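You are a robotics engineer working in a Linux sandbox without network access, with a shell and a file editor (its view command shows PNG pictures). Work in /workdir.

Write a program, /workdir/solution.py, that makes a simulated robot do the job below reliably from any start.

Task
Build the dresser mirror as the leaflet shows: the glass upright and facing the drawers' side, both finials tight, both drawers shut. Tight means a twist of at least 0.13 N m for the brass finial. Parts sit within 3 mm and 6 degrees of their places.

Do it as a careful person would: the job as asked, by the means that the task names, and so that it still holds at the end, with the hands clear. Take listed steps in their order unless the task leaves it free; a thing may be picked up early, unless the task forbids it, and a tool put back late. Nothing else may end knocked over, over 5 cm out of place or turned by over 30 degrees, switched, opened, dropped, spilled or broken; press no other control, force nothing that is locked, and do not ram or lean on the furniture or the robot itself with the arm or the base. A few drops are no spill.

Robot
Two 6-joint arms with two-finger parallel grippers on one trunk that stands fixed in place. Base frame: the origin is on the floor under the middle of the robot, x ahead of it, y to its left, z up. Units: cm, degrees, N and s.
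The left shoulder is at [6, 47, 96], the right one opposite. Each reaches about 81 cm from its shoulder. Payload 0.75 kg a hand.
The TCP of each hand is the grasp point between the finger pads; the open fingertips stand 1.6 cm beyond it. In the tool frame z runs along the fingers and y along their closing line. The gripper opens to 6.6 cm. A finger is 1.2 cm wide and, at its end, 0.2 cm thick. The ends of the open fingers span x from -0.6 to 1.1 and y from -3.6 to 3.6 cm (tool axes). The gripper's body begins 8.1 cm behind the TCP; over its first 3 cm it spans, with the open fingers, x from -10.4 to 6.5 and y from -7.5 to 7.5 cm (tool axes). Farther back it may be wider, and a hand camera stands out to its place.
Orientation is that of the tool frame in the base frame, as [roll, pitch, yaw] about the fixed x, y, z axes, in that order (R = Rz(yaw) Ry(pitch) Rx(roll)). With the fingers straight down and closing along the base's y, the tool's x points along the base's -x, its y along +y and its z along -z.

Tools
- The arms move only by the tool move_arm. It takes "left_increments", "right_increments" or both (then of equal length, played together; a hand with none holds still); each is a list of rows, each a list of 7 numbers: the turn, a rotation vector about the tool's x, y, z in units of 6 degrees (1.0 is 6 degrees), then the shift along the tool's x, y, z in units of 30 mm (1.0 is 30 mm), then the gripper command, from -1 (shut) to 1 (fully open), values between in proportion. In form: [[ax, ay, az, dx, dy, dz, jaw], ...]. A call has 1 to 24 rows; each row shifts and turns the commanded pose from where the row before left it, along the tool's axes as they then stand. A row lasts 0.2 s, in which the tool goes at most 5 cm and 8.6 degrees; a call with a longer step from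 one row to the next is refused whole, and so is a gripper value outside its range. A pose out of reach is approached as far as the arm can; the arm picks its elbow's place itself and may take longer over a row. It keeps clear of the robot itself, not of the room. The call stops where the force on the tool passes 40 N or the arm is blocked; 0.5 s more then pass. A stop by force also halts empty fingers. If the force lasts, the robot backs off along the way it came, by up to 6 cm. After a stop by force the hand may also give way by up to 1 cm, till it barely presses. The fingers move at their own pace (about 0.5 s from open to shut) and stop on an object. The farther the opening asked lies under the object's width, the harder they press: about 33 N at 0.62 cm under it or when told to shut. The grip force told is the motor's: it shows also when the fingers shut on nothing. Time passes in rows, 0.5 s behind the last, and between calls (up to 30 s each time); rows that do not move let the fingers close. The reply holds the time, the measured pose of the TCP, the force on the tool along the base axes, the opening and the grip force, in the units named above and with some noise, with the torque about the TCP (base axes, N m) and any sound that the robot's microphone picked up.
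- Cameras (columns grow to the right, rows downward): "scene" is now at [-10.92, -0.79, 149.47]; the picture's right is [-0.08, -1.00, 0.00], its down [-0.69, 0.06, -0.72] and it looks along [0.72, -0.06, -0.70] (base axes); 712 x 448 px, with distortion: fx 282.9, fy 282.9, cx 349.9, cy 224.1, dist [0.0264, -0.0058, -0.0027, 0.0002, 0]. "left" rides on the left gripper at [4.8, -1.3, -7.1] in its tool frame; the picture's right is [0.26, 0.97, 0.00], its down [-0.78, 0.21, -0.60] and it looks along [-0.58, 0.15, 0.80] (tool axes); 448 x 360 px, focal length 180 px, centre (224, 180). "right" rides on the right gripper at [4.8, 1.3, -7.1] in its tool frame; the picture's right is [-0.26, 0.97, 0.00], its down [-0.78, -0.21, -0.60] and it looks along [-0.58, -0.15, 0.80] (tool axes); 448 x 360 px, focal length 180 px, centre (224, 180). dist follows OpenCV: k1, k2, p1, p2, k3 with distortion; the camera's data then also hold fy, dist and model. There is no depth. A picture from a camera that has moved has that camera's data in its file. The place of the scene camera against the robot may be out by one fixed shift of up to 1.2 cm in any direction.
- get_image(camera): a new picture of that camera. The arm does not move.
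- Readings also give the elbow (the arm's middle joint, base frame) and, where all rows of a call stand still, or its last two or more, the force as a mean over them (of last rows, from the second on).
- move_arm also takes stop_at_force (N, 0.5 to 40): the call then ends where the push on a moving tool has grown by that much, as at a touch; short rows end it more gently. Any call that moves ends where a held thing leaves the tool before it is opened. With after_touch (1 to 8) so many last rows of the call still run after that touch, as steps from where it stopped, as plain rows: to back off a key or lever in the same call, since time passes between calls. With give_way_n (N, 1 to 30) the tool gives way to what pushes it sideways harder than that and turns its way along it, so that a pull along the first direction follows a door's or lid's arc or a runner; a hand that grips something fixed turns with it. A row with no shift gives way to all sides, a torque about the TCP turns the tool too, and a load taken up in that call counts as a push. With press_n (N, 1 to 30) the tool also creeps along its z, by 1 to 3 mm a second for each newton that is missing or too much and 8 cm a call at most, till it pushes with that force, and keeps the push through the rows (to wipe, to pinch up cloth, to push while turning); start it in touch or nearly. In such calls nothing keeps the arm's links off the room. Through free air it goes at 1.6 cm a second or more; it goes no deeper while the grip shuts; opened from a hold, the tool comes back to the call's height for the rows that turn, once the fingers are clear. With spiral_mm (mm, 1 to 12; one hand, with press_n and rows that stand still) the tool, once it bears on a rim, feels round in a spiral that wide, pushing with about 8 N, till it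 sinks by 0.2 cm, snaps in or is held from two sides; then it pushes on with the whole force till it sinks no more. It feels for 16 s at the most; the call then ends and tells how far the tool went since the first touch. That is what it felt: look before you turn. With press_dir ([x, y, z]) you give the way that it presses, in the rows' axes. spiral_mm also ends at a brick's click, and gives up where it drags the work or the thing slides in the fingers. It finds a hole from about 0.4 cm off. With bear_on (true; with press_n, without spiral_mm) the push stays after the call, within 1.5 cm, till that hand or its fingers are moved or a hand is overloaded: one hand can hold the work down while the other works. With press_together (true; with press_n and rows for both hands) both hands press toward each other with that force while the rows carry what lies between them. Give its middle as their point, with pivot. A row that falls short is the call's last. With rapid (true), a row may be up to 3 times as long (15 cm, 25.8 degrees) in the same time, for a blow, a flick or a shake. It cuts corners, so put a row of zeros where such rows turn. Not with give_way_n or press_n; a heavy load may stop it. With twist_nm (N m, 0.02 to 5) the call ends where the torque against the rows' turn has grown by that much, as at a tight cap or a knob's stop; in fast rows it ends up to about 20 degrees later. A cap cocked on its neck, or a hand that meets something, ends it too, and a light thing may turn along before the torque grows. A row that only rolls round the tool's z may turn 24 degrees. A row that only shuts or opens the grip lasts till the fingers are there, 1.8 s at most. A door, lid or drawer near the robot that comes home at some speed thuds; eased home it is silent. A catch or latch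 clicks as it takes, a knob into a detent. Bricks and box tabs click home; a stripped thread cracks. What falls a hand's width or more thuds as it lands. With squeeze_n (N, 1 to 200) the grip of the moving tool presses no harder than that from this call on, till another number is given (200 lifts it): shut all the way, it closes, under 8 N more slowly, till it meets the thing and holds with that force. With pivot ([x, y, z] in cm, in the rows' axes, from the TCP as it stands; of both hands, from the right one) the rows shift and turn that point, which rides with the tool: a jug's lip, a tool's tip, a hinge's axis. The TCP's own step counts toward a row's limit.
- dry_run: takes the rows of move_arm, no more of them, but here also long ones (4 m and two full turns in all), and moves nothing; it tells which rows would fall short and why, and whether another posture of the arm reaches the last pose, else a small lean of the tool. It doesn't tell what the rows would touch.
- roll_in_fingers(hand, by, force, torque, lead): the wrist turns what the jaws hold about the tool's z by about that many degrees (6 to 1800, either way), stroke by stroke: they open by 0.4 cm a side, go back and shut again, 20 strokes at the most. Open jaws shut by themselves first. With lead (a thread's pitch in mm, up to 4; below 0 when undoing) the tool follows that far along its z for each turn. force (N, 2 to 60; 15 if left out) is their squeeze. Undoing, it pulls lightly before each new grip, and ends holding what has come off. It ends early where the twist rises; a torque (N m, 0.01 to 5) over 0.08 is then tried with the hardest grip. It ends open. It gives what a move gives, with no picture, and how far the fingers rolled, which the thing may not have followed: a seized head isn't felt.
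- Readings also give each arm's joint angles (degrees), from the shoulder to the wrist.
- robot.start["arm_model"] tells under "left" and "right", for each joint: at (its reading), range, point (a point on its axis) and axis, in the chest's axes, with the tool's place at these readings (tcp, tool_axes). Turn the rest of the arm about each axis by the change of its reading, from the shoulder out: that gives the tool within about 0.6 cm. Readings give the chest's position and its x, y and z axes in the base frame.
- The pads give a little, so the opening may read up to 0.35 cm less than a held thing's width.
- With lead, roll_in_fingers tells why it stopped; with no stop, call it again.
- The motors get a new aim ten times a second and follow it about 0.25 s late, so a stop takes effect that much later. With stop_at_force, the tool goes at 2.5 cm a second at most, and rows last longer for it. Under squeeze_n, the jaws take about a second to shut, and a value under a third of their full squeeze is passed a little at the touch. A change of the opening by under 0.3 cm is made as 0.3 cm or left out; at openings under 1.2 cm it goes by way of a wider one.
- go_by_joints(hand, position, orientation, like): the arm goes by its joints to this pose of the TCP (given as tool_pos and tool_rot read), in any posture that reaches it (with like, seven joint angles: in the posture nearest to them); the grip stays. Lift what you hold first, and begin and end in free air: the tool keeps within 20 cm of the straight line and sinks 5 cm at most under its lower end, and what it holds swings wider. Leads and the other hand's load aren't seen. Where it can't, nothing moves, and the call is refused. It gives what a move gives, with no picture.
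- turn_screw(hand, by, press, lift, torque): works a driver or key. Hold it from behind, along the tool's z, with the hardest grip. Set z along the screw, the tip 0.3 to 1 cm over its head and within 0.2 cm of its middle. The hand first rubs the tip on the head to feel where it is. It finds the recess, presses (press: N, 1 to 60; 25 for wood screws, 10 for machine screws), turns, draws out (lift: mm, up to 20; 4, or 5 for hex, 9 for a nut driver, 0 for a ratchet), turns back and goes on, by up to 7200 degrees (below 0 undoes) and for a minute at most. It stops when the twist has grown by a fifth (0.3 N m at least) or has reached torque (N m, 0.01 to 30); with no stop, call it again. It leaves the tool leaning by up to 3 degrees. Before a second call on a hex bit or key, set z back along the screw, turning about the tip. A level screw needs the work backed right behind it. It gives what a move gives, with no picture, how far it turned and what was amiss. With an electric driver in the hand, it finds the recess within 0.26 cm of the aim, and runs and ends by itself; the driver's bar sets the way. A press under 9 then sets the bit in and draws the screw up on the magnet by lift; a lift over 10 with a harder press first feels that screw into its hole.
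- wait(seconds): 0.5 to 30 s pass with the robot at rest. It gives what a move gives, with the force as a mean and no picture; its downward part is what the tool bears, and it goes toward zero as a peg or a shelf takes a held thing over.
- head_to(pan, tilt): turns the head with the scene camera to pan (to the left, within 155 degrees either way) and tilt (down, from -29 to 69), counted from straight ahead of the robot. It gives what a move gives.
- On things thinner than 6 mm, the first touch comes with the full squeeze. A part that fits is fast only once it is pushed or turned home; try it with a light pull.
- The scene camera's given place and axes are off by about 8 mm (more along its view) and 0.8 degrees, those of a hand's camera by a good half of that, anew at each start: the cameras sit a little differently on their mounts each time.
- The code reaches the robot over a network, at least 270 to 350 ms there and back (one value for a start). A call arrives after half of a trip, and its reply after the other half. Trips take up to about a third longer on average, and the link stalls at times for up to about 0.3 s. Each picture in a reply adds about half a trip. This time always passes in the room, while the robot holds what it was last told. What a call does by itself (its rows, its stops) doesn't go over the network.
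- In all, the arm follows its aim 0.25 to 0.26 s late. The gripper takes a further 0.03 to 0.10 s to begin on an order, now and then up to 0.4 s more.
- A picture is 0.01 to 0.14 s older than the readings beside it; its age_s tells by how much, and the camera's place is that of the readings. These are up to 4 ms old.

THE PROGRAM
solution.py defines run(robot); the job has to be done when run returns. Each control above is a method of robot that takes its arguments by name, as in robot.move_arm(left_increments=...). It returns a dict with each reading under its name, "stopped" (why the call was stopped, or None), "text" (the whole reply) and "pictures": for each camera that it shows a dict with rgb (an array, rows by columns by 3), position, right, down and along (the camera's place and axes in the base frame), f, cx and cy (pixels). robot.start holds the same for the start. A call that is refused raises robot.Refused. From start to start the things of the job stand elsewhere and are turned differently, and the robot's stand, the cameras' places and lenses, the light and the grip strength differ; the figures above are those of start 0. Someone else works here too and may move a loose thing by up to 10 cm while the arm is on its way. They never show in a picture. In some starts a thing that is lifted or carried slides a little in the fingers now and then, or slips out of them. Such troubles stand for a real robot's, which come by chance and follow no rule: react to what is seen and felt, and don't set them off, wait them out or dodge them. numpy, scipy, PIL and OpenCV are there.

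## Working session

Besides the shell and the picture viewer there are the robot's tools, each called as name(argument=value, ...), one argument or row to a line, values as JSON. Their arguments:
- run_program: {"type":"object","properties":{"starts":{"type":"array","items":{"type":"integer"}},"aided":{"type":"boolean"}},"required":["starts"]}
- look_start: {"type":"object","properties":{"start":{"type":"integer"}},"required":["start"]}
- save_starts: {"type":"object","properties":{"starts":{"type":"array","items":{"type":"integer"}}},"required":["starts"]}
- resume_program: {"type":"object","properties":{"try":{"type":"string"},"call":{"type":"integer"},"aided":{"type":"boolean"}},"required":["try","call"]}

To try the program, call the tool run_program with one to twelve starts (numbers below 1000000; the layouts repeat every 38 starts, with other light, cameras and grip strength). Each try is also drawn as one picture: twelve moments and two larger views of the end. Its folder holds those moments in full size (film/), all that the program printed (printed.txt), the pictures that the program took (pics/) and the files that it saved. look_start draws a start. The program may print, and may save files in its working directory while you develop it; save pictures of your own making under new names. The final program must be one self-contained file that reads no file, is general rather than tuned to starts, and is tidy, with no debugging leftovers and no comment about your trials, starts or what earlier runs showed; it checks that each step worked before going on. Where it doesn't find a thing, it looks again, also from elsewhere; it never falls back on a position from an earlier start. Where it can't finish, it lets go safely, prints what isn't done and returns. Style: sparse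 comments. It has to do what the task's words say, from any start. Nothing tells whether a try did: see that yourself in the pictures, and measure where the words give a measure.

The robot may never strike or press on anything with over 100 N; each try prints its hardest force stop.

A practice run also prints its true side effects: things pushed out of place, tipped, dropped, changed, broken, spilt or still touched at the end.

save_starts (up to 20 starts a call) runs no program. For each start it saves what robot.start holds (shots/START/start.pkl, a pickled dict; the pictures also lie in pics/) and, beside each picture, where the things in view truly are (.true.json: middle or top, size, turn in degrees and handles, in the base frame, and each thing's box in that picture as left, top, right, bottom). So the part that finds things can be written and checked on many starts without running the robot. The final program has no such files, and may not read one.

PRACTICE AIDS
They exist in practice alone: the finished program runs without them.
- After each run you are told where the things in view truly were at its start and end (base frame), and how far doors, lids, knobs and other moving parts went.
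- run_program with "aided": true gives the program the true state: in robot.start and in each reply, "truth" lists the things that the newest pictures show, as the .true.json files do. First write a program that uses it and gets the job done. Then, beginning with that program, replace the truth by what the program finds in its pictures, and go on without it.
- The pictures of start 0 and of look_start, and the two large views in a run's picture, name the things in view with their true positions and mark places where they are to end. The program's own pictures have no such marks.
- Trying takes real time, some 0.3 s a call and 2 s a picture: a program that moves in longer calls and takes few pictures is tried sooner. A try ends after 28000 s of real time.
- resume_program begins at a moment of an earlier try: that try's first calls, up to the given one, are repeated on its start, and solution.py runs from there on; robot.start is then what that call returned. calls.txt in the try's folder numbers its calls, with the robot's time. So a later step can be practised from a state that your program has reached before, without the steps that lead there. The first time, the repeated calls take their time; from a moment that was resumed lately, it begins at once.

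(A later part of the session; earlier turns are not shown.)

```bash
cd /workdir; cat dev/src/g_arm.py dev/src/h_space.py dev/src/i_world.py
```

```text
# ---------------------------------------------------------------- moving the arms

SAG = np.radians([0, 0.48, 0.3, 1.5, 0.8, 0])
FRICTION = np.radians([0.12, 0.32, 0.3, 0.13, 0.18, 0.1])
LOAD_FRICTION = np.radians([0, 0.28, 0, 0, 0, 0])


class Trouble(Exception):
    """A step could not be planned or did not work."""


class Arm:
    """Steers one arm by true joint angles, making up for its sag and friction."""

    def __init__(self, world, name):
        self.world, self.name, self.side = world, name, SIDES[name]
        belief = world.belief
        self.joints = Joints(belief, self.side)
        self.camera = Frame(belief, self.joints, camera_mount(self.side), spread6(0.3, 0.45))
        self.fingers = {s: Frame(belief, self.joints, np.eye(4), spread6((0.001, 0.02, 0.001), 0.001)) for s in BOTH}
        self.aim, self.lead, self.trim = None, np.zeros(6), np.zeros((2, 6))
        self.jaw = self.opening = FULL_OPENING
        self.held = self.grasp = self.force = self.squeeze = None

    def take_reading(self, reply):
        R = Rotation.from_euler("xyz", reply[self.name + "_tool_rot"], degrees=True).as_matrix()
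        coarse = np.radians(np.delete(reply[self.name + "_joint angles"], 2))
        fine = inverse(self.side, pose(R, reply[self.name + "_tool_pos"]))
        self.joints.take_reading(fine if np.abs(fine - coarse).max() < 1.5 * DEG else coarse)
        self.opening, self.squeeze = reply[self.name + "_grip_width"], reply[self.name + "_finger_force"]
        self.force = np.array(reply[self.name + "_contact_force"])
        for s, finger in self.fingers.items():
            finger.mean = shift(y=s * self.opening / 2)
        if self.aim is None:
            self.aim = self.joints.read - self.yielding(self.joints.read)[0]

    def angles(self):
        return self.joints.angles()

    def pose(self):
        return self.joints.pose()

    def hull(self, q):
        """Boxes round the arm and what it holds, at one or many sets of joint angles."""
        groups = [arm_boxes(self.side, q, max(self.opening, self.jaw))]
        if self.held:
            groups.append(moved(forward(self.side, q) @ self.held.mean, self.held.boxes))
        return joined(groups)

    def yielding(self, q):
        """How far each joint sags under gravity, and how far it trails for friction."""
        frames, S = links(self.side, q), screws(self.side, q)
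        load = np.zeros(6)
        for joints, mass, point in ((2, 0.5, frames[2][:3, 3]), (3, 0.5, frames[3][:3, 3]),
                                    (6, 1.0, apply(frames[6], (0, 0, -10)))):
            load[:joints] -= mass / 30 * (S[2] + np.cross(S[3:].T, point)[:, 2])[:joints]
        return SAG * load, FRICTION + LOAD_FRICTION * np.abs(load)

    def rows_to(self, aim):
        """Rows that take the command to these joint angles."""
        step = inv(forward(self.side, self.aim)) @ forward(self.side, aim)
        turned = rotvec(step[:3, :3])
        if norm(turned) > 8.4 * DEG or norm(step[:3, 3]) > 4.9:
            return self.rows_to((self.aim + aim) / 2) + self.rows_to(aim)
        self.aim = aim
        return [[*(turned / (6 * DEG)).tolist(), *(step[:3, 3] / 3).tolist(), 2 * self.jaw / FULL_OPENING - 1]]

    def follow(self, path, still=0, **options):
        """Plays true joint angles, one set a row. Returns why the robot stopped early, or None."""
        rows, turning_point = [], self.joints.read
        for q in np.asarray(path) - self.joints.error():
            moves = (np.abs(q - turning_point) > 0.05 * DEG) | ((q - turning_point) * self.lead > 0)
            self.lead = np.where(moves, np.sign(q - turning_point), self.lead)
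            self.trim *= math.exp(-np.abs(q - turning_point).sum() / (90 * DEG))
            turning_point = np.where(moves, q, turning_point)
            sag, friction = self.yielding(q)
            rows += self.rows_to(q - sag + self.lead * friction + np.where(self.lead > 0, *self.trim))
        return self.play(rows + self.rows_to(self.aim) * still, **options)

    def play(self, rows, **options):
        for i in range(0, len(rows), 24):
            reply = self.world.call("move_arm", **{self.name + "_increments": rows[i:i + 24]}, **options)
            if reply["stopped"]:
                self.aim = self.joints.read
                return reply["stopped"]
        return None

    def learn(self, target, gain):
        """Remembers some of how far the joints have missed target in free air, and returns that miss."""
        miss = np.clip(target - self.angles(), -DEG, DEG)
        self.trim += gain * miss * np.where(np.array([self.lead > 0, self.lead <= 0]), 1, 0.5)
        return miss

    def settle(self, target, tolerance=0.1, point=(0, 0, 0)):
        """Corrects the joints until a point of the tool lies within tolerance of where target puts it."""
        goal = apply(forward(self.side, target), point)
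        for _ in range(6):
            miss = self.learn(target, 0.5)
            if norm(apply(self.pose(), point) - goal) < tolerance and np.abs(miss).max() < 0.6 * DEG + 0.03 * tolerance:
                break
            self.follow([target - miss * 0.6, target - miss * 0.2, target], still=1)

    def paced(self, corners, cm=4.2, degrees=7.5):
        """Rows along straight pieces in joint space, starting and ending gently."""
        q = np.vstack([np.linspace(a, b, 12, endpoint=False) for a, b in zip(corners, corners[1:])] + [corners[-1]])
        T = forward(self.side, q)
        turned = Rotation.from_matrix((inv(T[:-1]) @ T[1:])[:, :3, :3]).magnitude()
        cost = np.max([np.linalg.norm(np.diff(T[:, :3, 3], axis=0), axis=1) / cm, turned / (degrees * DEG),
                       np.abs(np.diff(q, axis=0)).max(1) / (1.5 * degrees * DEG)], axis=0)
        way = np.concatenate([[0], np.cumsum(cost + 1e-9)])
        count = math.ceil(way[-1] + 2.5)
        speed = np.minimum(1, np.minimum(np.arange(1, count + 1) / 3, np.arange(count, 0, -1) / 4))
        marks = np.cumsum(speed) / speed.sum() * way[-1]
        return np.column_stack([np.interp(marks, way, column) for column in q.T])

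    def line(self, goal, cm=1.0, degrees=5.0, start=None):
        """Rows of true joint angles along the straight way to a tool pose."""
        start = self.pose() if start is None else start
        d = gap(start, goal)
        count = math.ceil(max(norm(d[:3]) / cm, norm(d[3:]) / (degrees * DEG), 1))
        marks = [*(np.arange(1, count + 1) - 0.35) / count, 1]
        path = inverse(self.side, np.array([nudged(start, d * t) for t in marks]))
        if np.isnan(path).any() or np.abs(np.diff(np.vstack([inverse(self.side, start), path]), axis=0)).max() > 1:
            raise Trouble(f"the {self.name} arm cannot reach along its way")
        return path

    def set_jaw(self, opening, **options):
        self.jaw = float(np.clip(opening, 0, FULL_OPENING))
        self.play(self.rows_to(self.aim) * 2, **options)


# ---------------------------------------------------------------- room to move

FINGER_SPANS = [(-0.15, 0.92, 0, 0.3, 1.1, 1.9), (-0.45, 1.08, 0, 0.62, 0.3, 1.1), (-0.8, 1.28, 0, 1.07, -0.7, 0.3),
                (-1.3, 1.55, 0.1, 1.7, -2, -0.7), (-1.9, 1.9, 0.25, 2.45, -3.5, -2), (-2.6, 2.7, 0.35, 3, -8.1, -3.5)]
SAFE_LOWER, SAFE_UPPER = np.radians([[-150, -90, 24, -165, 12, -167], [150, 66, 165, 165, 121, 167]])
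LEVERS = np.array([55, 55, 45, 15, 22, 10])
REST = np.radians([-5, -25, 110, 0, 85, 0])
TRANSIT_GAP = 2.0


def boxes(spans, margin=0.0):
    """Poses of the middles, and half sizes, of boxes given as x0, x1, y0, y1, z0, z1."""
    spans = np.reshape(spans, (-1, 3, 2))
    return shifts(spans.mean(2)), np.abs(spans[..., 1] - spans[..., 0]) / 2 + margin


def boxes_of(shape, margin=0.0):
    return boxes([np.column_stack([s.corners.min(0), s.corners.max(0)]) for s in shape.solids if s.material != HOLE],
                 margin)


def moved(T, group, margin=0.0):
    return T[..., None, :, :] @ group[0], group[1] + margin


def joined(groups):
    return np.concatenate([g[0] for g in groups], axis=-3), np.concatenate([g[1] for g in groups])


FINGER_BOXES = {s: boxes(np.array(FINGER_SPANS) * (1, 1, s, s, 1, 1)) for s in BOTH}
PALM, FOREARM_HULL, UPPER_ARM_HULL = boxes(HAND_BOXES, 0.5), boxes(FOREARM_BOX, 1), boxes(UPPER_ARM_BOX, 1)
PLATFORM = boxes([-40, 19, -70, 70, 0, 85])


def hand_boxes(T, opening):
    return joined([moved(T @ shifts(np.multiply.outer(opening, Y) * s / 2), FINGER_BOXES[s]) for s in BOTH]
                  + [moved(T, PALM)])


def arm_boxes(side, q, opening):
    frames = links(side, q)
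    return joined([hand_boxes(frames[6], opening), moved(frames[3], FOREARM_HULL), moved(frames[1], UPPER_ARM_HULL)])


def separation(M, a, b):
    """Widest gap along a separating axis between boxes of half sizes a, placed at M, and boxes b at the origin."""
    R, t, span = M[:, :3, :3], M[:, :3, 3], np.abs(M[:, :3, :3])
    gaps = [np.abs(t) - b - np.einsum("nij,nj->ni", span, a),
            np.abs(np.einsum("ni,nij->nj", t, R)) - a - np.einsum("ni,nij->nj", b, span)]
    for i, j, k in ((0, 1, 2), (1, 2, 0), (2, 0, 1)):
        across = (np.abs(t[:, k, None] * R[:, j] - t[:, j, None] * R[:, k])
                  - b[:, j, None] * span[:, k] - b[:, k, None] * span[:, j]
                  - a[:, (1, 2, 0)] * span[:, i][:, (2, 0, 1)] - a[:, (2, 0, 1)] * span[:, i][:, (1, 2, 0)])
        gaps.append((across - 1e-3) / np.sqrt(np.maximum(1 - R[:, i] ** 2, 1e-9)))
    return np.hstack(gaps).max(1)


def clearance(moving, fixed, cap=TRANSIT_GAP + 0.5):
    """Least gap to the fixed boxes for each placing of the moving ones, up to cap; negative where they overlap."""
    (A, a), (B, b) = moving, fixed
    shape, A, to_b = A.shape[:-3], A.reshape(-1, len(a), 4, 4), inv(B)
    least = np.full(len(A), float(cap))
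    for first in range(0, len(A), 200):
        local = A[first:first + 200, :, :3, 3] @ to_b[:, :3, :3].reshape(-1, 3).T + to_b[:, :3, 3].ravel()
        outside = np.maximum(np.abs(local.reshape(-1, len(a), len(b), 3)) - b, 0)
        n, m, k = np.nonzero(np.einsum("...i,...i", outside, outside) < (np.linalg.norm(a, axis=1)[:, None] + cap) ** 2)
        np.minimum.at(least, first + n, separation(to_b[k] @ A[first + n, m], a[m], b[k]))
    return least.reshape(shape)


def strain(q):
    """How awkward the postures are; infinite where they are out of bounds."""
    room = np.nan_to_num(np.minimum(q - SAFE_LOWER, SAFE_UPPER - q), nan=-1) / DEG
    cost = (np.maximum(1 - room / (20, 12, 25, 40, 20, 15), 0) ** 2).sum(-1)
    return np.where(room.min(-1) >= 0, cost, np.inf)


def travel(a, b):
    return np.linalg.norm((a - b) * LEVERS, axis=-1)


def route(arm, goal, fixed):
    """Corners of a free way through joint space from where the arm is."""
    side, start, rng = arm.side, arm.angles(), arm.world.rng
    ends = np.array([start, goal])
    raised = [inverse(side, shift(z=h) @ forward(side, ends)) for h in (4, 10, 18)]
    drawn_back = [ends + np.radians([0, -a, b, 0, 0, 0]) for a, b in ((12, 0), (25, 10), (40, 35))]
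    scattered = start + rng.random((40, 6)) * (goal - start) + np.radians(rng.normal((0, -20, 10, 0, 0, 0), 20, (40, 6)))
    nodes = np.vstack([*raised, *drawn_back, REST, scattered])
    nodes = nodes[np.isfinite(strain(nodes))]
    nodes = np.vstack([ends, nodes[clearance(arm.hull(nodes), fixed) >= TRANSIT_GAP]])
    tight = clearance(arm.hull(ends), fixed)
    lengths, free = travel(nodes[:, None], nodes) + 8, set()

    def is_free(a, b):
        q = np.linspace(nodes[a], nodes[b], math.ceil(lengths[a, b] / 1.5))
        needed = np.minimum((tight - 0.25 + 0.12 * travel(q[:, None], ends)).min(1), TRANSIT_GAP)
        return (clearance(arm.hull(q), fixed) >= needed).all()

    while True:
        toward_goal = csgraph.dijkstra(lengths, indices=1, return_predecessors=True)[1]
        if toward_goal[0] < 0:
            raise Trouble(f"the {arm.name} arm has no free way")
        way = [0]
        while way[-1] != 1:
            way.append(toward_goal[way[-1]])
        for a, b in zip(way, way[1:]):
            if (a, b) not in free and not is_free(a, b):
                lengths[a, b] = lengths[b, a] = np.inf
                break
            free.add((a, b))
        else:
            return nodes[way]


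def viewpoint(arm, points, distance, fixed, slope=65, unlike=()):
    """Joint angles from which the arm's camera sees the points, if possible not along the given directions."""
    centre, mount = points.mean(0), arm.camera.mean
    gaze = inv(pose(frame(mount[:3, :3] @ (0, -0.42, 1), X), mount[:3, 3]))
    azimuth, dip, roll, far = [a.ravel() for a in np.meshgrid(
        np.arange(0, 360, 22.5) * DEG, np.radians([20, 35, 50, 65, 80]), np.arange(0, 360, 45) * DEG, (1, 1.3, 1.7))]
    eyes = shift(*centre) @ spins(2, azimuth) @ spins(1, 90 * DEG + dip) @ shifts(np.outer(-far * distance, Z))
    q = inverse(arm.side, eyes @ spins(2, roll) @ gaze)
    cost = strain(q) + np.nan_to_num(travel(q, arm.angles())) / 150 + ((dip / DEG - slope) / 35) ** 2 + 2 * np.log(far)
    for direction in unlike:
        cost += 3 * np.abs(eyes[:, :3, 2] @ direction) ** 4
    order = np.argsort(cost)[:min(400, np.isfinite(cost).sum())]
    order = order[clearance(arm.hull(q[order]), fixed) >= TRANSIT_GAP][:40]
    if not len(order):
        raise Trouble(f"the {arm.name} arm has no place to look from")
    items = arm.world.placed(without=arm)[1]
    for i in order:
        rays = points - eyes[i, :3, 3]
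        length = np.linalg.norm(rays, axis=1)
        cost[i] += 5 * np.mean(cast(items, eyes[i, :3, 3], rays / length[:, None])[0] < length - 1.8)
    return q[order[cost[order].argmin()]]


# ---------------------------------------------------------------- the scene

TABLE_SPAN, LEAFLET_SPAN = (-82, 77, -20.4, 60, -4, -BOARD_THICKNESS), (-58, 5, 23, 48, -1, 27)
TABLE_SHAPE = Shape(box(*TABLE_SPAN, TABLE), 50)
BOARD_HEIGHT = 74.9


class Part(Frame):
    def __init__(self, belief, kind):
        super().__init__(belief, None, np.eye(4), np.zeros(6))
        self.kind, self.shape, self.boxes = kind, SHAPES[kind], boxes_of(SHAPES[kind])
        self.centre = (self.shape.low + self.shape.high) / 2
        self.known = self.fitted = self.seen = self.doubted = False
        self.failures = 0

    def middle(self):
        return apply(self.pose(), self.centre)

    def hull(self, margin=0.0):
        return moved(self.pose(), self.boxes, margin)

    def landmarks(self):
        return apply(self.pose(), [s.centre for s in self.shape.solids])


class World:
    """The robot's readings and pictures, and all that follows from them."""

    def __init__(self, robot):
        self.robot, self.belief, self.rng = robot, Belief(), np.random.default_rng(0)
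        self.arms = [Arm(self, name) for name in SIDES]
        self.head = Frame(self.belief, None, np.eye(4), spread6((0.7, 0.7, 1.0), 0.7))
        self.head_told = np.eye(4)
        self.board = Part(self.belief, "board")
        kinds = ["plinth", "mirror", "upright", "upright", "rail", "drawer", "drawer", "finial", "finial"]
        self.parts = [Part(self.belief, kind) for kind in kinds]
        self.plinth, self.mirror, self.rail = self.parts[0], self.parts[1], self.parts[4]
        self.white = {}
        for arm in self.arms:
            arm.take_reading(robot.start)

    def call(self, name, **arguments):
        reply = getattr(self.robot, name)(**arguments)
        for arm in self.arms:
            if arm.name + "_tool_pos" in reply:
                arm.take_reading(reply)
        return reply

    def of_kind(self, kind):
        return [p for p in self.parts if p.kind == kind]

    def known(self):
        return [p for p in [self.board] + self.parts if p.known]

    def other(self, arm):
        return self.arms[arm is self.arms[0]]

    def obstacles(self, arm=None, but=()):
        """Boxes of the furniture and the parts; given an arm, without what it holds and with the other arm."""
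        groups = [PLATFORM] + [p.hull() for p in self.known() if p not in but and not (arm and p is arm.held)]
        if self.board.known:
            groups.append(moved(self.board.pose(), boxes([TABLE_SPAN, LEAFLET_SPAN])))
        if arm:
            other = self.other(arm)
            groups.append(moved(np.eye(4), other.hull(other.angles()), 1.5))
        return joined(groups)

    def placed(self, without=None):
        """All that pictures can show: the frames, and beside them their shapes with poses."""
        pairs = [(p, (p.shape, p.pose())) for p in self.known()]
        if self.board.known:
            pairs.append((None, (TABLE_SHAPE, self.board.pose())))
        for arm in self.arms:
            if arm is not without:
                frames = links(arm.side, arm.angles())
                pairs += [(None, (HAND_SHAPE, frames[6])), (None, (FOREARM_SHAPE, frames[3]))]
                for s, finger in arm.fingers.items():
                    T = frames[6] @ finger.mean
                    pairs += [(finger, (FINGERS[s], T)), (None, (KNUCKLES[s], T))]
        return tuple(map(list, zip(*pairs)))

    def shoot(self, arm=None):
        """A new picture from that arm's camera, or from the head's."""
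        name = arm.name if arm else "scene"
        picture = Picture(self.call("get_image", camera=name)["pictures"][name])
        picture.camera = arm.camera if arm else self.head
        if not arm:
            self.head.mean = picture.told @ inv(self.head_told) @ self.head.mean
            self.head_told = picture.told
        self.balance(picture)
        return picture

    def balance(self, picture):
        """Sorts the picture's colours, with the board as the measure of grey."""
        C = picture.camera.pose()
        uv = np.mgrid[6:picture.width:12, 6:picture.height:12].reshape(2, -1).T
        material = cast(self.placed()[1], C[:3, 3], picture.rays(C, uv))[1]
        colours = picture.smooth[picture.pixels(uv[material == BOARD])]
        white = self.white.get(picture.camera, np.array([101.0, 105.0, 95.0]))
        tint = np.log((colours + 4) / white)
        colours = colours[np.ptp(tint, axis=1) < 0.25]
        if len(colours) >= 30:
            white = self.white[picture.camera] = np.median(colours, axis=0)
        picture.sort_colours(white)

    def fit(self, picture, frames):
        return Fit(picture, picture.camera, self.placed, frames)

    def absorb(self, picture):
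        """Updates the belief from all known parts in the picture; returns how well it bears out each."""
        frames, support = self.known(), {}
        while True:
            fit = self.fit(picture, frames)
            poor = [f for f, s in fit.support.items() if s.share < 0.5]
            if not poor:
                return {**support, **fit.support}
            fit.undo()
            worst = min(poor, key=lambda f: fit.support[f].share)
            frames.remove(worst)
            support[worst] = fit.support[worst]
```

```bash
cd /workdir; cat dev/src/j_find.py dev/src/k_grasp.py
```

```text
# ---------------------------------------------------------------- finding things

def resting(kind, *turns):
    """The shape turned about x or y by so many degrees, set down on z = 0 with its middle over the origin."""
    shape, poses = SHAPES[kind], []
    for steps in turns:
        T = np.eye(4)
        for axis, degrees in zip((X, Y, X), steps):
            T = turn(axis, degrees * DEG) @ T
        middle = apply(T, (shape.low + shape.high) / 2)
        poses.append(shift(-middle[0], -middle[1], -apply(T, shape.corners)[:, 2].min()) @ T)
    return np.array(poses)


RESTS = {"plinth": np.eye(4)[None],
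         "upright": resting("upright", (0, -90), (0, 90), (90, 0), (-90, 0)),
         "mirror": resting("mirror", (0, 0), (-90, 0), (90, 0)),
         "rail": resting("rail", (0, 0), (103, 0)),
         "drawer": resting("drawer", (0, 0), (183, 0), (0, 90, -3), (0, -90, -3), (-90, 0)),
         "finial": resting("finial", (0, -90), (0, 0))}
FIXTURES = {"mirror": [shift(*BLOCKS)],
            "upright": [shift(-15.85, y, 1.9) @ turn(Y, -90 * DEG) for y in (-5, -11)]}
RIMMED_BOARD = Shape(box(-37, 37, -16, 16, -1, 0, BOARD) + box(-45, 45, -20, 23, -1.1, -1, TABLE), 50)


class Skin:
    """Points spread over what can be seen of a shape, with their normals and hues."""

    def __init__(self, shape, count=260):
        rng, hits, shots = np.random.default_rng(0), [], 60
        centre, radius = (shape.low + shape.high) / 2, norm(shape.high - shape.low) / 2
        for R in Rotation.random(shots, random_state=0).as_matrix():
            rays = np.column_stack([rng.uniform(-0.01, 0.01, (150, 2)), np.ones(150)]) @ R.T
            eye = centre - 100 * radius * R[:, 2]
            depth, material, normal, _ = cast([(shape, np.eye(4))], eye, rays)
            hits.append(np.column_stack([eye + depth[:, None] * rays, normal, HUE[material]])[material != NOTHING])
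        hits = rng.permutation(np.vstack(hits))
        self.area = 16 * radius ** 2 * len(hits) / (150 * shots) / count
        self.points, self.normals, self.hues = hits[:count, :3], hits[:count, 3:6], hits[:count, 6].astype(int)


SKINS = {kind: Skin(RIMMED_BOARD, 900) if kind == "board" else Skin(shape) for kind, shape in SHAPES.items()}


class Leftover:
    """The colours in a picture that the known things do not account for."""

    def __init__(self, world, picture):
        self.picture, self.camera = picture, picture.camera.pose()
        uv = np.mgrid[1:picture.height + 1:3, 1:picture.width + 1:3][::-1]
        depth, material = [a.reshape(uv.shape[1:]) for a in
                           cast(world.placed()[1], self.camera[:3, 3], picture.rays(self.camera, uv.reshape(2, -1).T))[:2]]
        self.depth = np.kron(depth, np.ones((3, 3)))
        self.gain = picture.hues - 0.5
        self.gain[ANY] = 0
        for hue in (RED, BUFF, YELLOW):
            expected = cv2.dilate(np.kron(HUE[material] == hue, np.ones((3, 3), np.uint8)), np.ones((4, 4)))
            self.gain[hue][(expected[:picture.height, :picture.width] > 0) & (self.gain[hue] > 0)] = 0

    def score(self, skin, poses):
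        """Pixels of the right hue, less those of a wrong one, that a shape would cover at each pose."""
        local = inv(self.camera) @ poses
        points, normals = apply(local, skin.points), skin.normals @ np.swapaxes(local[:, :3, :3], 1, 2)
        depth = np.maximum(points[..., 2], 1)
        uv = points[..., :2] / depth[..., None] * self.picture.f + self.picture.centre
        pixels = self.picture.pixels(uv)
        size = np.maximum(-np.einsum("nki,nki->nk", points, normals), 0) * self.picture.f ** 2 / depth ** 3
        seen = self.picture.contains(uv, 0) & (depth > 1) & (np.linalg.norm(points, axis=2) < self.depth[pixels] + 1)
        return 2 * skin.area * (size * seen * self.gain[(skin.hues, *pixels)]).sum(1)


def climb(score, states, widths, rng, keep):
    """Hill climbing from the best of the states; returns them from the best down, with their scores."""
    states = states[np.argsort(-score(states))[:keep]]
    for scale in (1, 0.7, 0.5, 0.3, 0.2, 0.1):
        trials = states[:, None] + scale * np.asarray(widths) * rng.normal(size=(len(states), 14, len(widths)))
        trials[:, 0] = states
        scores = score(trials.reshape(-1, len(widths))).reshape(len(states), -1)
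        states = trials[np.arange(len(states)), scores.argmax(1)]
    order = np.argsort(-scores.max(1))
    return states[order], scores.max(1)[order]


def ground_poses(states):
    """Poses on a level from x, y, z and heading."""
    return shifts(states[..., :3]) @ spins(2, states[..., 3])


def find_board(world, picture):
    leftover, board = Leftover(world, picture), world.board
    states = world.rng.uniform((30, -40, BOARD_HEIGHT, -115 * DEG), (75, 40, BOARD_HEIGHT, -65 * DEG), (1500, 4))
    best = climb(lambda s: leftover.score(SKINS["board"], ground_poses(s)), states, (2, 3, 0, 0.06), world.rng, 12)[0][0]
    board.reset(None, ground_poses(best), spread6((1.2, 1.2, 0.3), (0.1, 0.1, 1.5)))
    board.known = True
    world.balance(picture)
    fit = world.fit(picture, [board])
    board.known = board in fit.support and fit.support[board].share > 0.6
    if not board.known:
        fit.undo()
    return board.known


def level(world, points):
    """Height in the board's frame of what bears a thing at these places of that frame."""
    on_board = (np.abs(points[..., :2]) < (37, 16)).all(-1)
    height = np.where(on_board, 0, -BOARD_THICKNESS)
    if world.plinth.known:
        local = apply(inv(world.plinth.pose()) @ world.board.pose(), points[..., :3] * (1, 1, 0))
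        height = np.where((np.abs(local[..., :2]) < (11.2, 5.2)).all(-1), PLINTH_TOP, height)
    return height


def likely_places(world, part, leftovers, rest, near):
    """A few distinct states, in the board's frame, where the part at that rest covers colours left over."""
    skin, B, rng = SKINS[part.kind], world.board.pose(), world.rng
    hue = YELLOW if part.kind == "finial" else RED
    marks, seeds = apply(rest, skin.points[skin.hues == hue]), []
    for leftover in leftovers:
        uv = np.argwhere(leftover.gain[hue] > 0.2)[:, ::-1]
        if len(uv):
            C, yaw = inv(B) @ leftover.camera, rng.uniform(-math.pi, math.pi, 1200)
            rays = leftover.picture.rays(C, rng.choice(uv, 1200))
            mark = (spins(2, yaw)[:, :3, :3] @ rng.choice(marks, 1200)[..., None])[..., 0]
            mark[::8, 2] += PLINTH_TOP
            spots = C[:3, 3] + rays * ((mark[:, 2] - C[2, 3]) / np.minimum(rays[:, 2], -0.01))[:, None] - mark
            seeds.append(np.column_stack([spots, yaw]))
    states = np.vstack(seeds or [np.zeros((0, 4))])
    ok = (np.abs(states[:, :2] - (0, 2)) < (62, 22)).all(1)
    if near is not None:
        ok &= np.linalg.norm(states[:, :2] - apply(inv(B), near)[:2], axis=1) < 18
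    if not ok.any():
        return []

    def score(s):
        s[:, 2] = level(world, s)
        return sum(leftover.score(skin, B @ ground_poses(s) @ rest) for leftover in leftovers)

    size = norm(part.shape.high - part.shape.low)
    states, scores = climb(score, states[ok], (0.3 + size / 25, 0.3 + size / 25, 0, 0.1 + 1.5 / size), rng, 50)
    states[:, 2], distinct = level(world, states), []
    for state in states[scores > max(0.35 * scores[0], 8)]:
        if all(norm(state[:2] - s[:2]) > 1 + size / 10 or abs(math.sin(state[3] - s[3])) > 0.4 for s in distinct):
            distinct.append(state)
    return distinct[:3]


def try_place(world, part, T, doubt, pictures):
    """Puts the part at T on the board and fits it to the pictures; returns their support for it."""
    middle = apply(T, part.centre)
    part.reset(world.board, T, doubt, inv(T) @ shift(*middle))
    part.known, supports = True, []
    for picture in pictures:
        supports += world.fit(picture, [part]).support.values()
    shares, amounts, merits = np.reshape(supports, (-1, 3)).T
    return Support(shares @ amounts / max(amounts.sum(), 1), amounts.sum(), merits.sum())


FLAT, ASKEW = spread6((0.4, 0.4, 0.03), (0.2, 0.2, 4)), spread6((0.5, 0.5, 0.5), (7, 7, 5))


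def find(world, part, pictures, near=None):
    """Searches pictures that were all taken from where the cameras are now."""
    part.known, saved, trials = False, world.belief.save(), []
    leftovers = [Leftover(world, picture) for picture in pictures]

    def consider(poses, doubt, enough=0.8):
        for T in poses:
            support = try_place(world, part, T, doubt, pictures)
            colour = sum(leftover.score(SKINS[part.kind], part.pose()[None])[0] for leftover in leftovers)
            world.belief.restore(saved)
            part.known = False
            trials.append((support.merit * (colour > 8 and support.amount > 15), support.share, T, doubt))
        trials.sort(key=lambda t: -t[0])
        return bool(trials) and trials[0][0] > 0 and trials[0][1] > enough

    def ends_swapped(states, rest):
        return [ground_poses(s + (0, 0, 0, a)) @ rest for s in states for a in (0, math.pi)[:1 + (part.kind != "rail")]]

    if not consider(FIXTURES.get(part.kind, []), FLAT, 0.68):
        for i, rest in enumerate(RESTS[part.kind]):
            good = consider(ends_swapped(likely_places(world, part, leftovers, rest, near), rest), FLAT)
            if good and i == 0 and not part.seen:
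                break
        else:
            consider([t[2] for t in trials[:3]], ASKEW)
    world.trials = trials
    if trials and trials[0][0] > 0 and trials[0][1] > 0.68:
        try_place(world, part, *trials[0][2:], pictures)
        part.seen, part.doubted = True, False
    return part.known


# ---------------------------------------------------------------- choosing grasps

PAD_X, STAND_OFF, LIFT = 0.3, 5.0, 4.0
Grasp = collections.namedtuple("Grasp", "tool width opening depth cost")


def grasps_about(point, closing, width, cost=0.0, depths=(0.5, 1.15), slack=2.4, angles=range(0, 360, 15)):
    """Tool poses that pinch at a point from all round the closing line; depth is the pinch's place on the fingers."""
    base = pose(frame(-Z, np.cross(closing, -Z)) if abs(closing[2]) < 0.5 else frame(Y, np.cross(closing, Y)), point)
    return [Grasp(base @ turn(Y, angle * DEG) @ turn(Z, flip) @ shift(-PAD_X, 0, -depth), width,
                  min(width + slack, FULL_OPENING), depth, cost + 0.5 * (depth - min(depths)))
            for angle in angles for flip in (0, math.pi) for depth in depths]


def grasp_set(kind, *families):
    """The grasps whose way in is not blocked by the part itself, as a Grasp of arrays."""
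    grasps = Grasp(*map(np.array, zip(*itertools.chain(*families))))
    if kind is None:
        return grasps
    hands = hand_boxes(grasps.tool[:, None] @ shifts(np.outer((0, -1.5, -3, -STAND_OFF), Z)), grasps.opening[:, None])
    ok = clearance(hands, boxes_of(SHAPES[kind])).min(1) > 0.3
    return Grasp(*[a[ok] for a in grasps])


GRASPS = {
    "plinth": grasp_set(None, *[
        grasps_about((s * x, y, PLINTH_TOP - 0.4), closing, width, abs(angle) / 20, (1.4,), 1.1, (angle,))
        for s in BOTH for x, y, closing, width in ((10.375, MORTISE_Y, X, 1.65), (MORTISE_X, 3.725, Y, 2.95))
        for angle in (0, -7, 7, -14, 14, -20, 20)]),
    "upright": grasp_set("upright", *[grasps_about((0, 0, z), Y, 2.0, abs(z - 6) / 10) for z in (4.5, 7, 10, 13.5)],
                         grasps_about((0, 0, 6), X, 2.2, 0.2)),
    "mirror": grasp_set("mirror", *[grasps_about((x, 0, 13.05), Y, 1.28, abs(x) / 4, (0.9,)) for x in (-3, 0, 3)]),
    "rail": grasp_set("rail", grasps_about((0, 0, 2.45), Y, 1.16, 0, (0.9,)),
                      *[grasps_about((s * 6.5, 0, 0.75), Y, 2.4, 2, (1.45,)) for s in BOTH]),
    "drawer": grasp_set("drawer", *[grasps_about((0, y, 2.0), X, 5.48, y / 10, (0.8,)) for y in (1.6, 2.8)],
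                        *[grasps_about((s * 2.54, 3.5, 2.2), X, 0.4, 1.5, (1.0,), 1.8) for s in BOTH]),
    "finial": grasp_set("finial", grasps_about((0, 0, FINIAL_BELT), Y, 2.4, 0, (1.0,))),
}


def nth(grasps, i):
    return Grasp(*[a[i] for a in grasps])


def grasp_costs(arm, grasps, ways, fixed):
    """Cost of each grasp along each way of a part (ways x stages x 4 x 4); the hand opens at the last stage."""
    costs = np.full((len(ways), len(grasps.tool)), np.inf)
    i, j = np.nonzero(np.einsum("wk,gk->wg", ways[:, -1, 2, :3], grasps.tool[:, :3, 2]) < 0.1)
    stages = [(k, 0) for k in range(ways.shape[1])][::-1] + [(-1, STAND_OFF)]
    q = np.zeros((0, len(i), 6))
    for k, back in stages:
        step = inverse(arm.side, ways[i, k] @ grasps.tool[j] @ shift(z=-back))
        q = np.concatenate([q, step[None]])
        ok = np.isfinite(strain(step)) & (np.abs(step - q[0]).max(1) < 1.2)
        i, j, q = i[ok], j[ok], q[:, ok]
    if len(i):
        room = clearance(arm_boxes(arm.side, q[0], grasps.opening[j]), fixed, 1.0)
        i, j, q, room = i[room > 0.2], j[room > 0.2], q[:, room > 0.2], room[room > 0.2]
    if len(i):
        on_the_way = clearance(arm_boxes(arm.side, q[1:], grasps.opening[j]), fixed, 1.0).min(0)
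        costs[i, j] = np.where(on_the_way > 0.3, strain(q).mean(0) + strain(q).max(0) + 2 - room - on_the_way, np.inf)
    return costs


def lowered(poses):
    """Ways that come down on the poses from above."""
    return np.stack([shift(z=LIFT) @ poses, poses], axis=1)


def alike(part, T):
    """All poses that look the same as T, as far as its grasps tell them apart."""
    if part.kind == "finial":
        upright = abs(T[2, 2]) > 0.7
        return T @ spins(2, np.arange(24) * 15 * DEG) if upright else pose(frame(T[:3, 2], Z), T[:3, 3])[None]
    return T @ spins(2, np.array([0, math.pi])) if part.kind == "rail" else T[None]


def free_spots(world, part, keep_off, count=260):
    """Resting poses for a part on the board or the table, well clear of everything else."""
    B, rng, rests = world.board.pose(), world.rng, RESTS[part.kind]
    rests = {"mirror": rests[1:], "rail": rests[:1], "finial": rests[1:], "drawer": rests[[0, 0, 2, 3]]}.get(part.kind, rests)
    states = rng.uniform((-58, -19, 0, -math.pi), (58, 20, 0, math.pi), (40 * count, 4))
    states[:, 2] = level(world, states)
    poses = ground_poses(states) @ rests[rng.integers(len(rests), size=len(states))]
    outline = apply(poses, list(itertools.product(*zip(part.shape.low, part.shape.high))))
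    footprint = states[:, None, :3] + (outline - states[:, None, :3]) * (0.6 if part.kind == "upright" else 1)
    even = np.all([level(world, footprint + d) == states[:, 2:3] for d in (X, -X, Y, -Y)], axis=(0, 2))
    poses = B @ poses[even & (outline[..., 1].min(1) > TABLE_SPAN[2] + 1.5)]
    poses = poses[np.linalg.norm(poses[:, None, :2, 3] - SHOULDER[:2] * [(1, 1), (1, -1)], axis=2).min(1) < 62]
    floor = apply(poses, part.shape.corners)[..., 2].min(1)
    things, halves = joined([world.obstacles(but=[part]), *keep_off])
    tops = things[:, 2, 3] + (np.abs(things[:, 2, :3]) * halves).sum(1)
    room = np.zeros(len(poses))
    for height in np.unique(floor.round()):
        here = floor.round() == height
        above = tops > floor[here].max() + 0.4
        room[here] = clearance(moved(poses[here], part.boxes), (things[above], halves[above]), 3.0)
    return poses[room > 2.2][:count]


def plan_carry(world, part, ways, extra_cost=None, keep_off=None):
    """First carry on the cheapest route that brings a part along one of the ways.

    Returns the arm, the grasp, the part's pose that the grasp refers to, and either the number of the way or a
    pose to lay the part down in for a new grasp. With keep_off, the part is only cleared away from those boxes.
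    """
    grasps, fixed = GRASPS[part.kind], world.obstacles(but=[part])
    starts = alike(part, part.pose())
    take = np.array([grasp_costs(arm, grasps, lowered(starts), fixed) for arm in world.arms]) + grasps.cost
    take += part.failures
    give = np.array([grasp_costs(arm, grasps, ways, world.obstacles(but=[part] + world.parts * bool(keep_off)))
                     for arm in world.arms])
    if extra_cost:
        give += extra_cost(ways[:, -1, None] @ grasps.tool)
    total, spots = take.min(1) + give.min(1), None
    if keep_off or total.min() > 5:
        spots = free_spots(world, part, keep_off or [])
        lay = np.array([grasp_costs(arm, grasps, lowered(spots), fixed) for arm in world.arms])
        again = lay + grasps.cost
        if part.kind == "finial":
            again[:] = np.array([[grasp_costs(arm, grasps, lowered(alike(part, T)), PLATFORM).min(0) for T in spots]
                                 for arm in world.arms])
        onward = give.min(1)
        for _ in range(3):
            rest = np.minimum((again + onward[:, None]).min((0, 2)), 100) + 4
            onward = np.minimum(give.min(1), (lay + rest[:, None]).min(1))
        relayed = take.min(1) + (lay + rest[:, None]).min(1)
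        if keep_off or relayed.min() < total.min():
            total = relayed
        else:
            spots = None
    if total.min() > (200 if keep_off else 90):
        raise Trouble(f"no grasp brings the {part.kind} to its place")
    a, g = np.unravel_index(total.argmin(), total.shape)
    target = int(give[a, :, g].argmin()) if spots is None else spots[(lay[a, :, g] + rest).argmin()]
    say('plan', part.kind, world.arms[a].name, g, 'cost %.1f' % total.min(), 'take %.1f' % take[a, :, g].min(), 'spot' if spots is not None else 'direct')
    return world.arms[a], g, starts[take[a, :, g].argmin()], target
```

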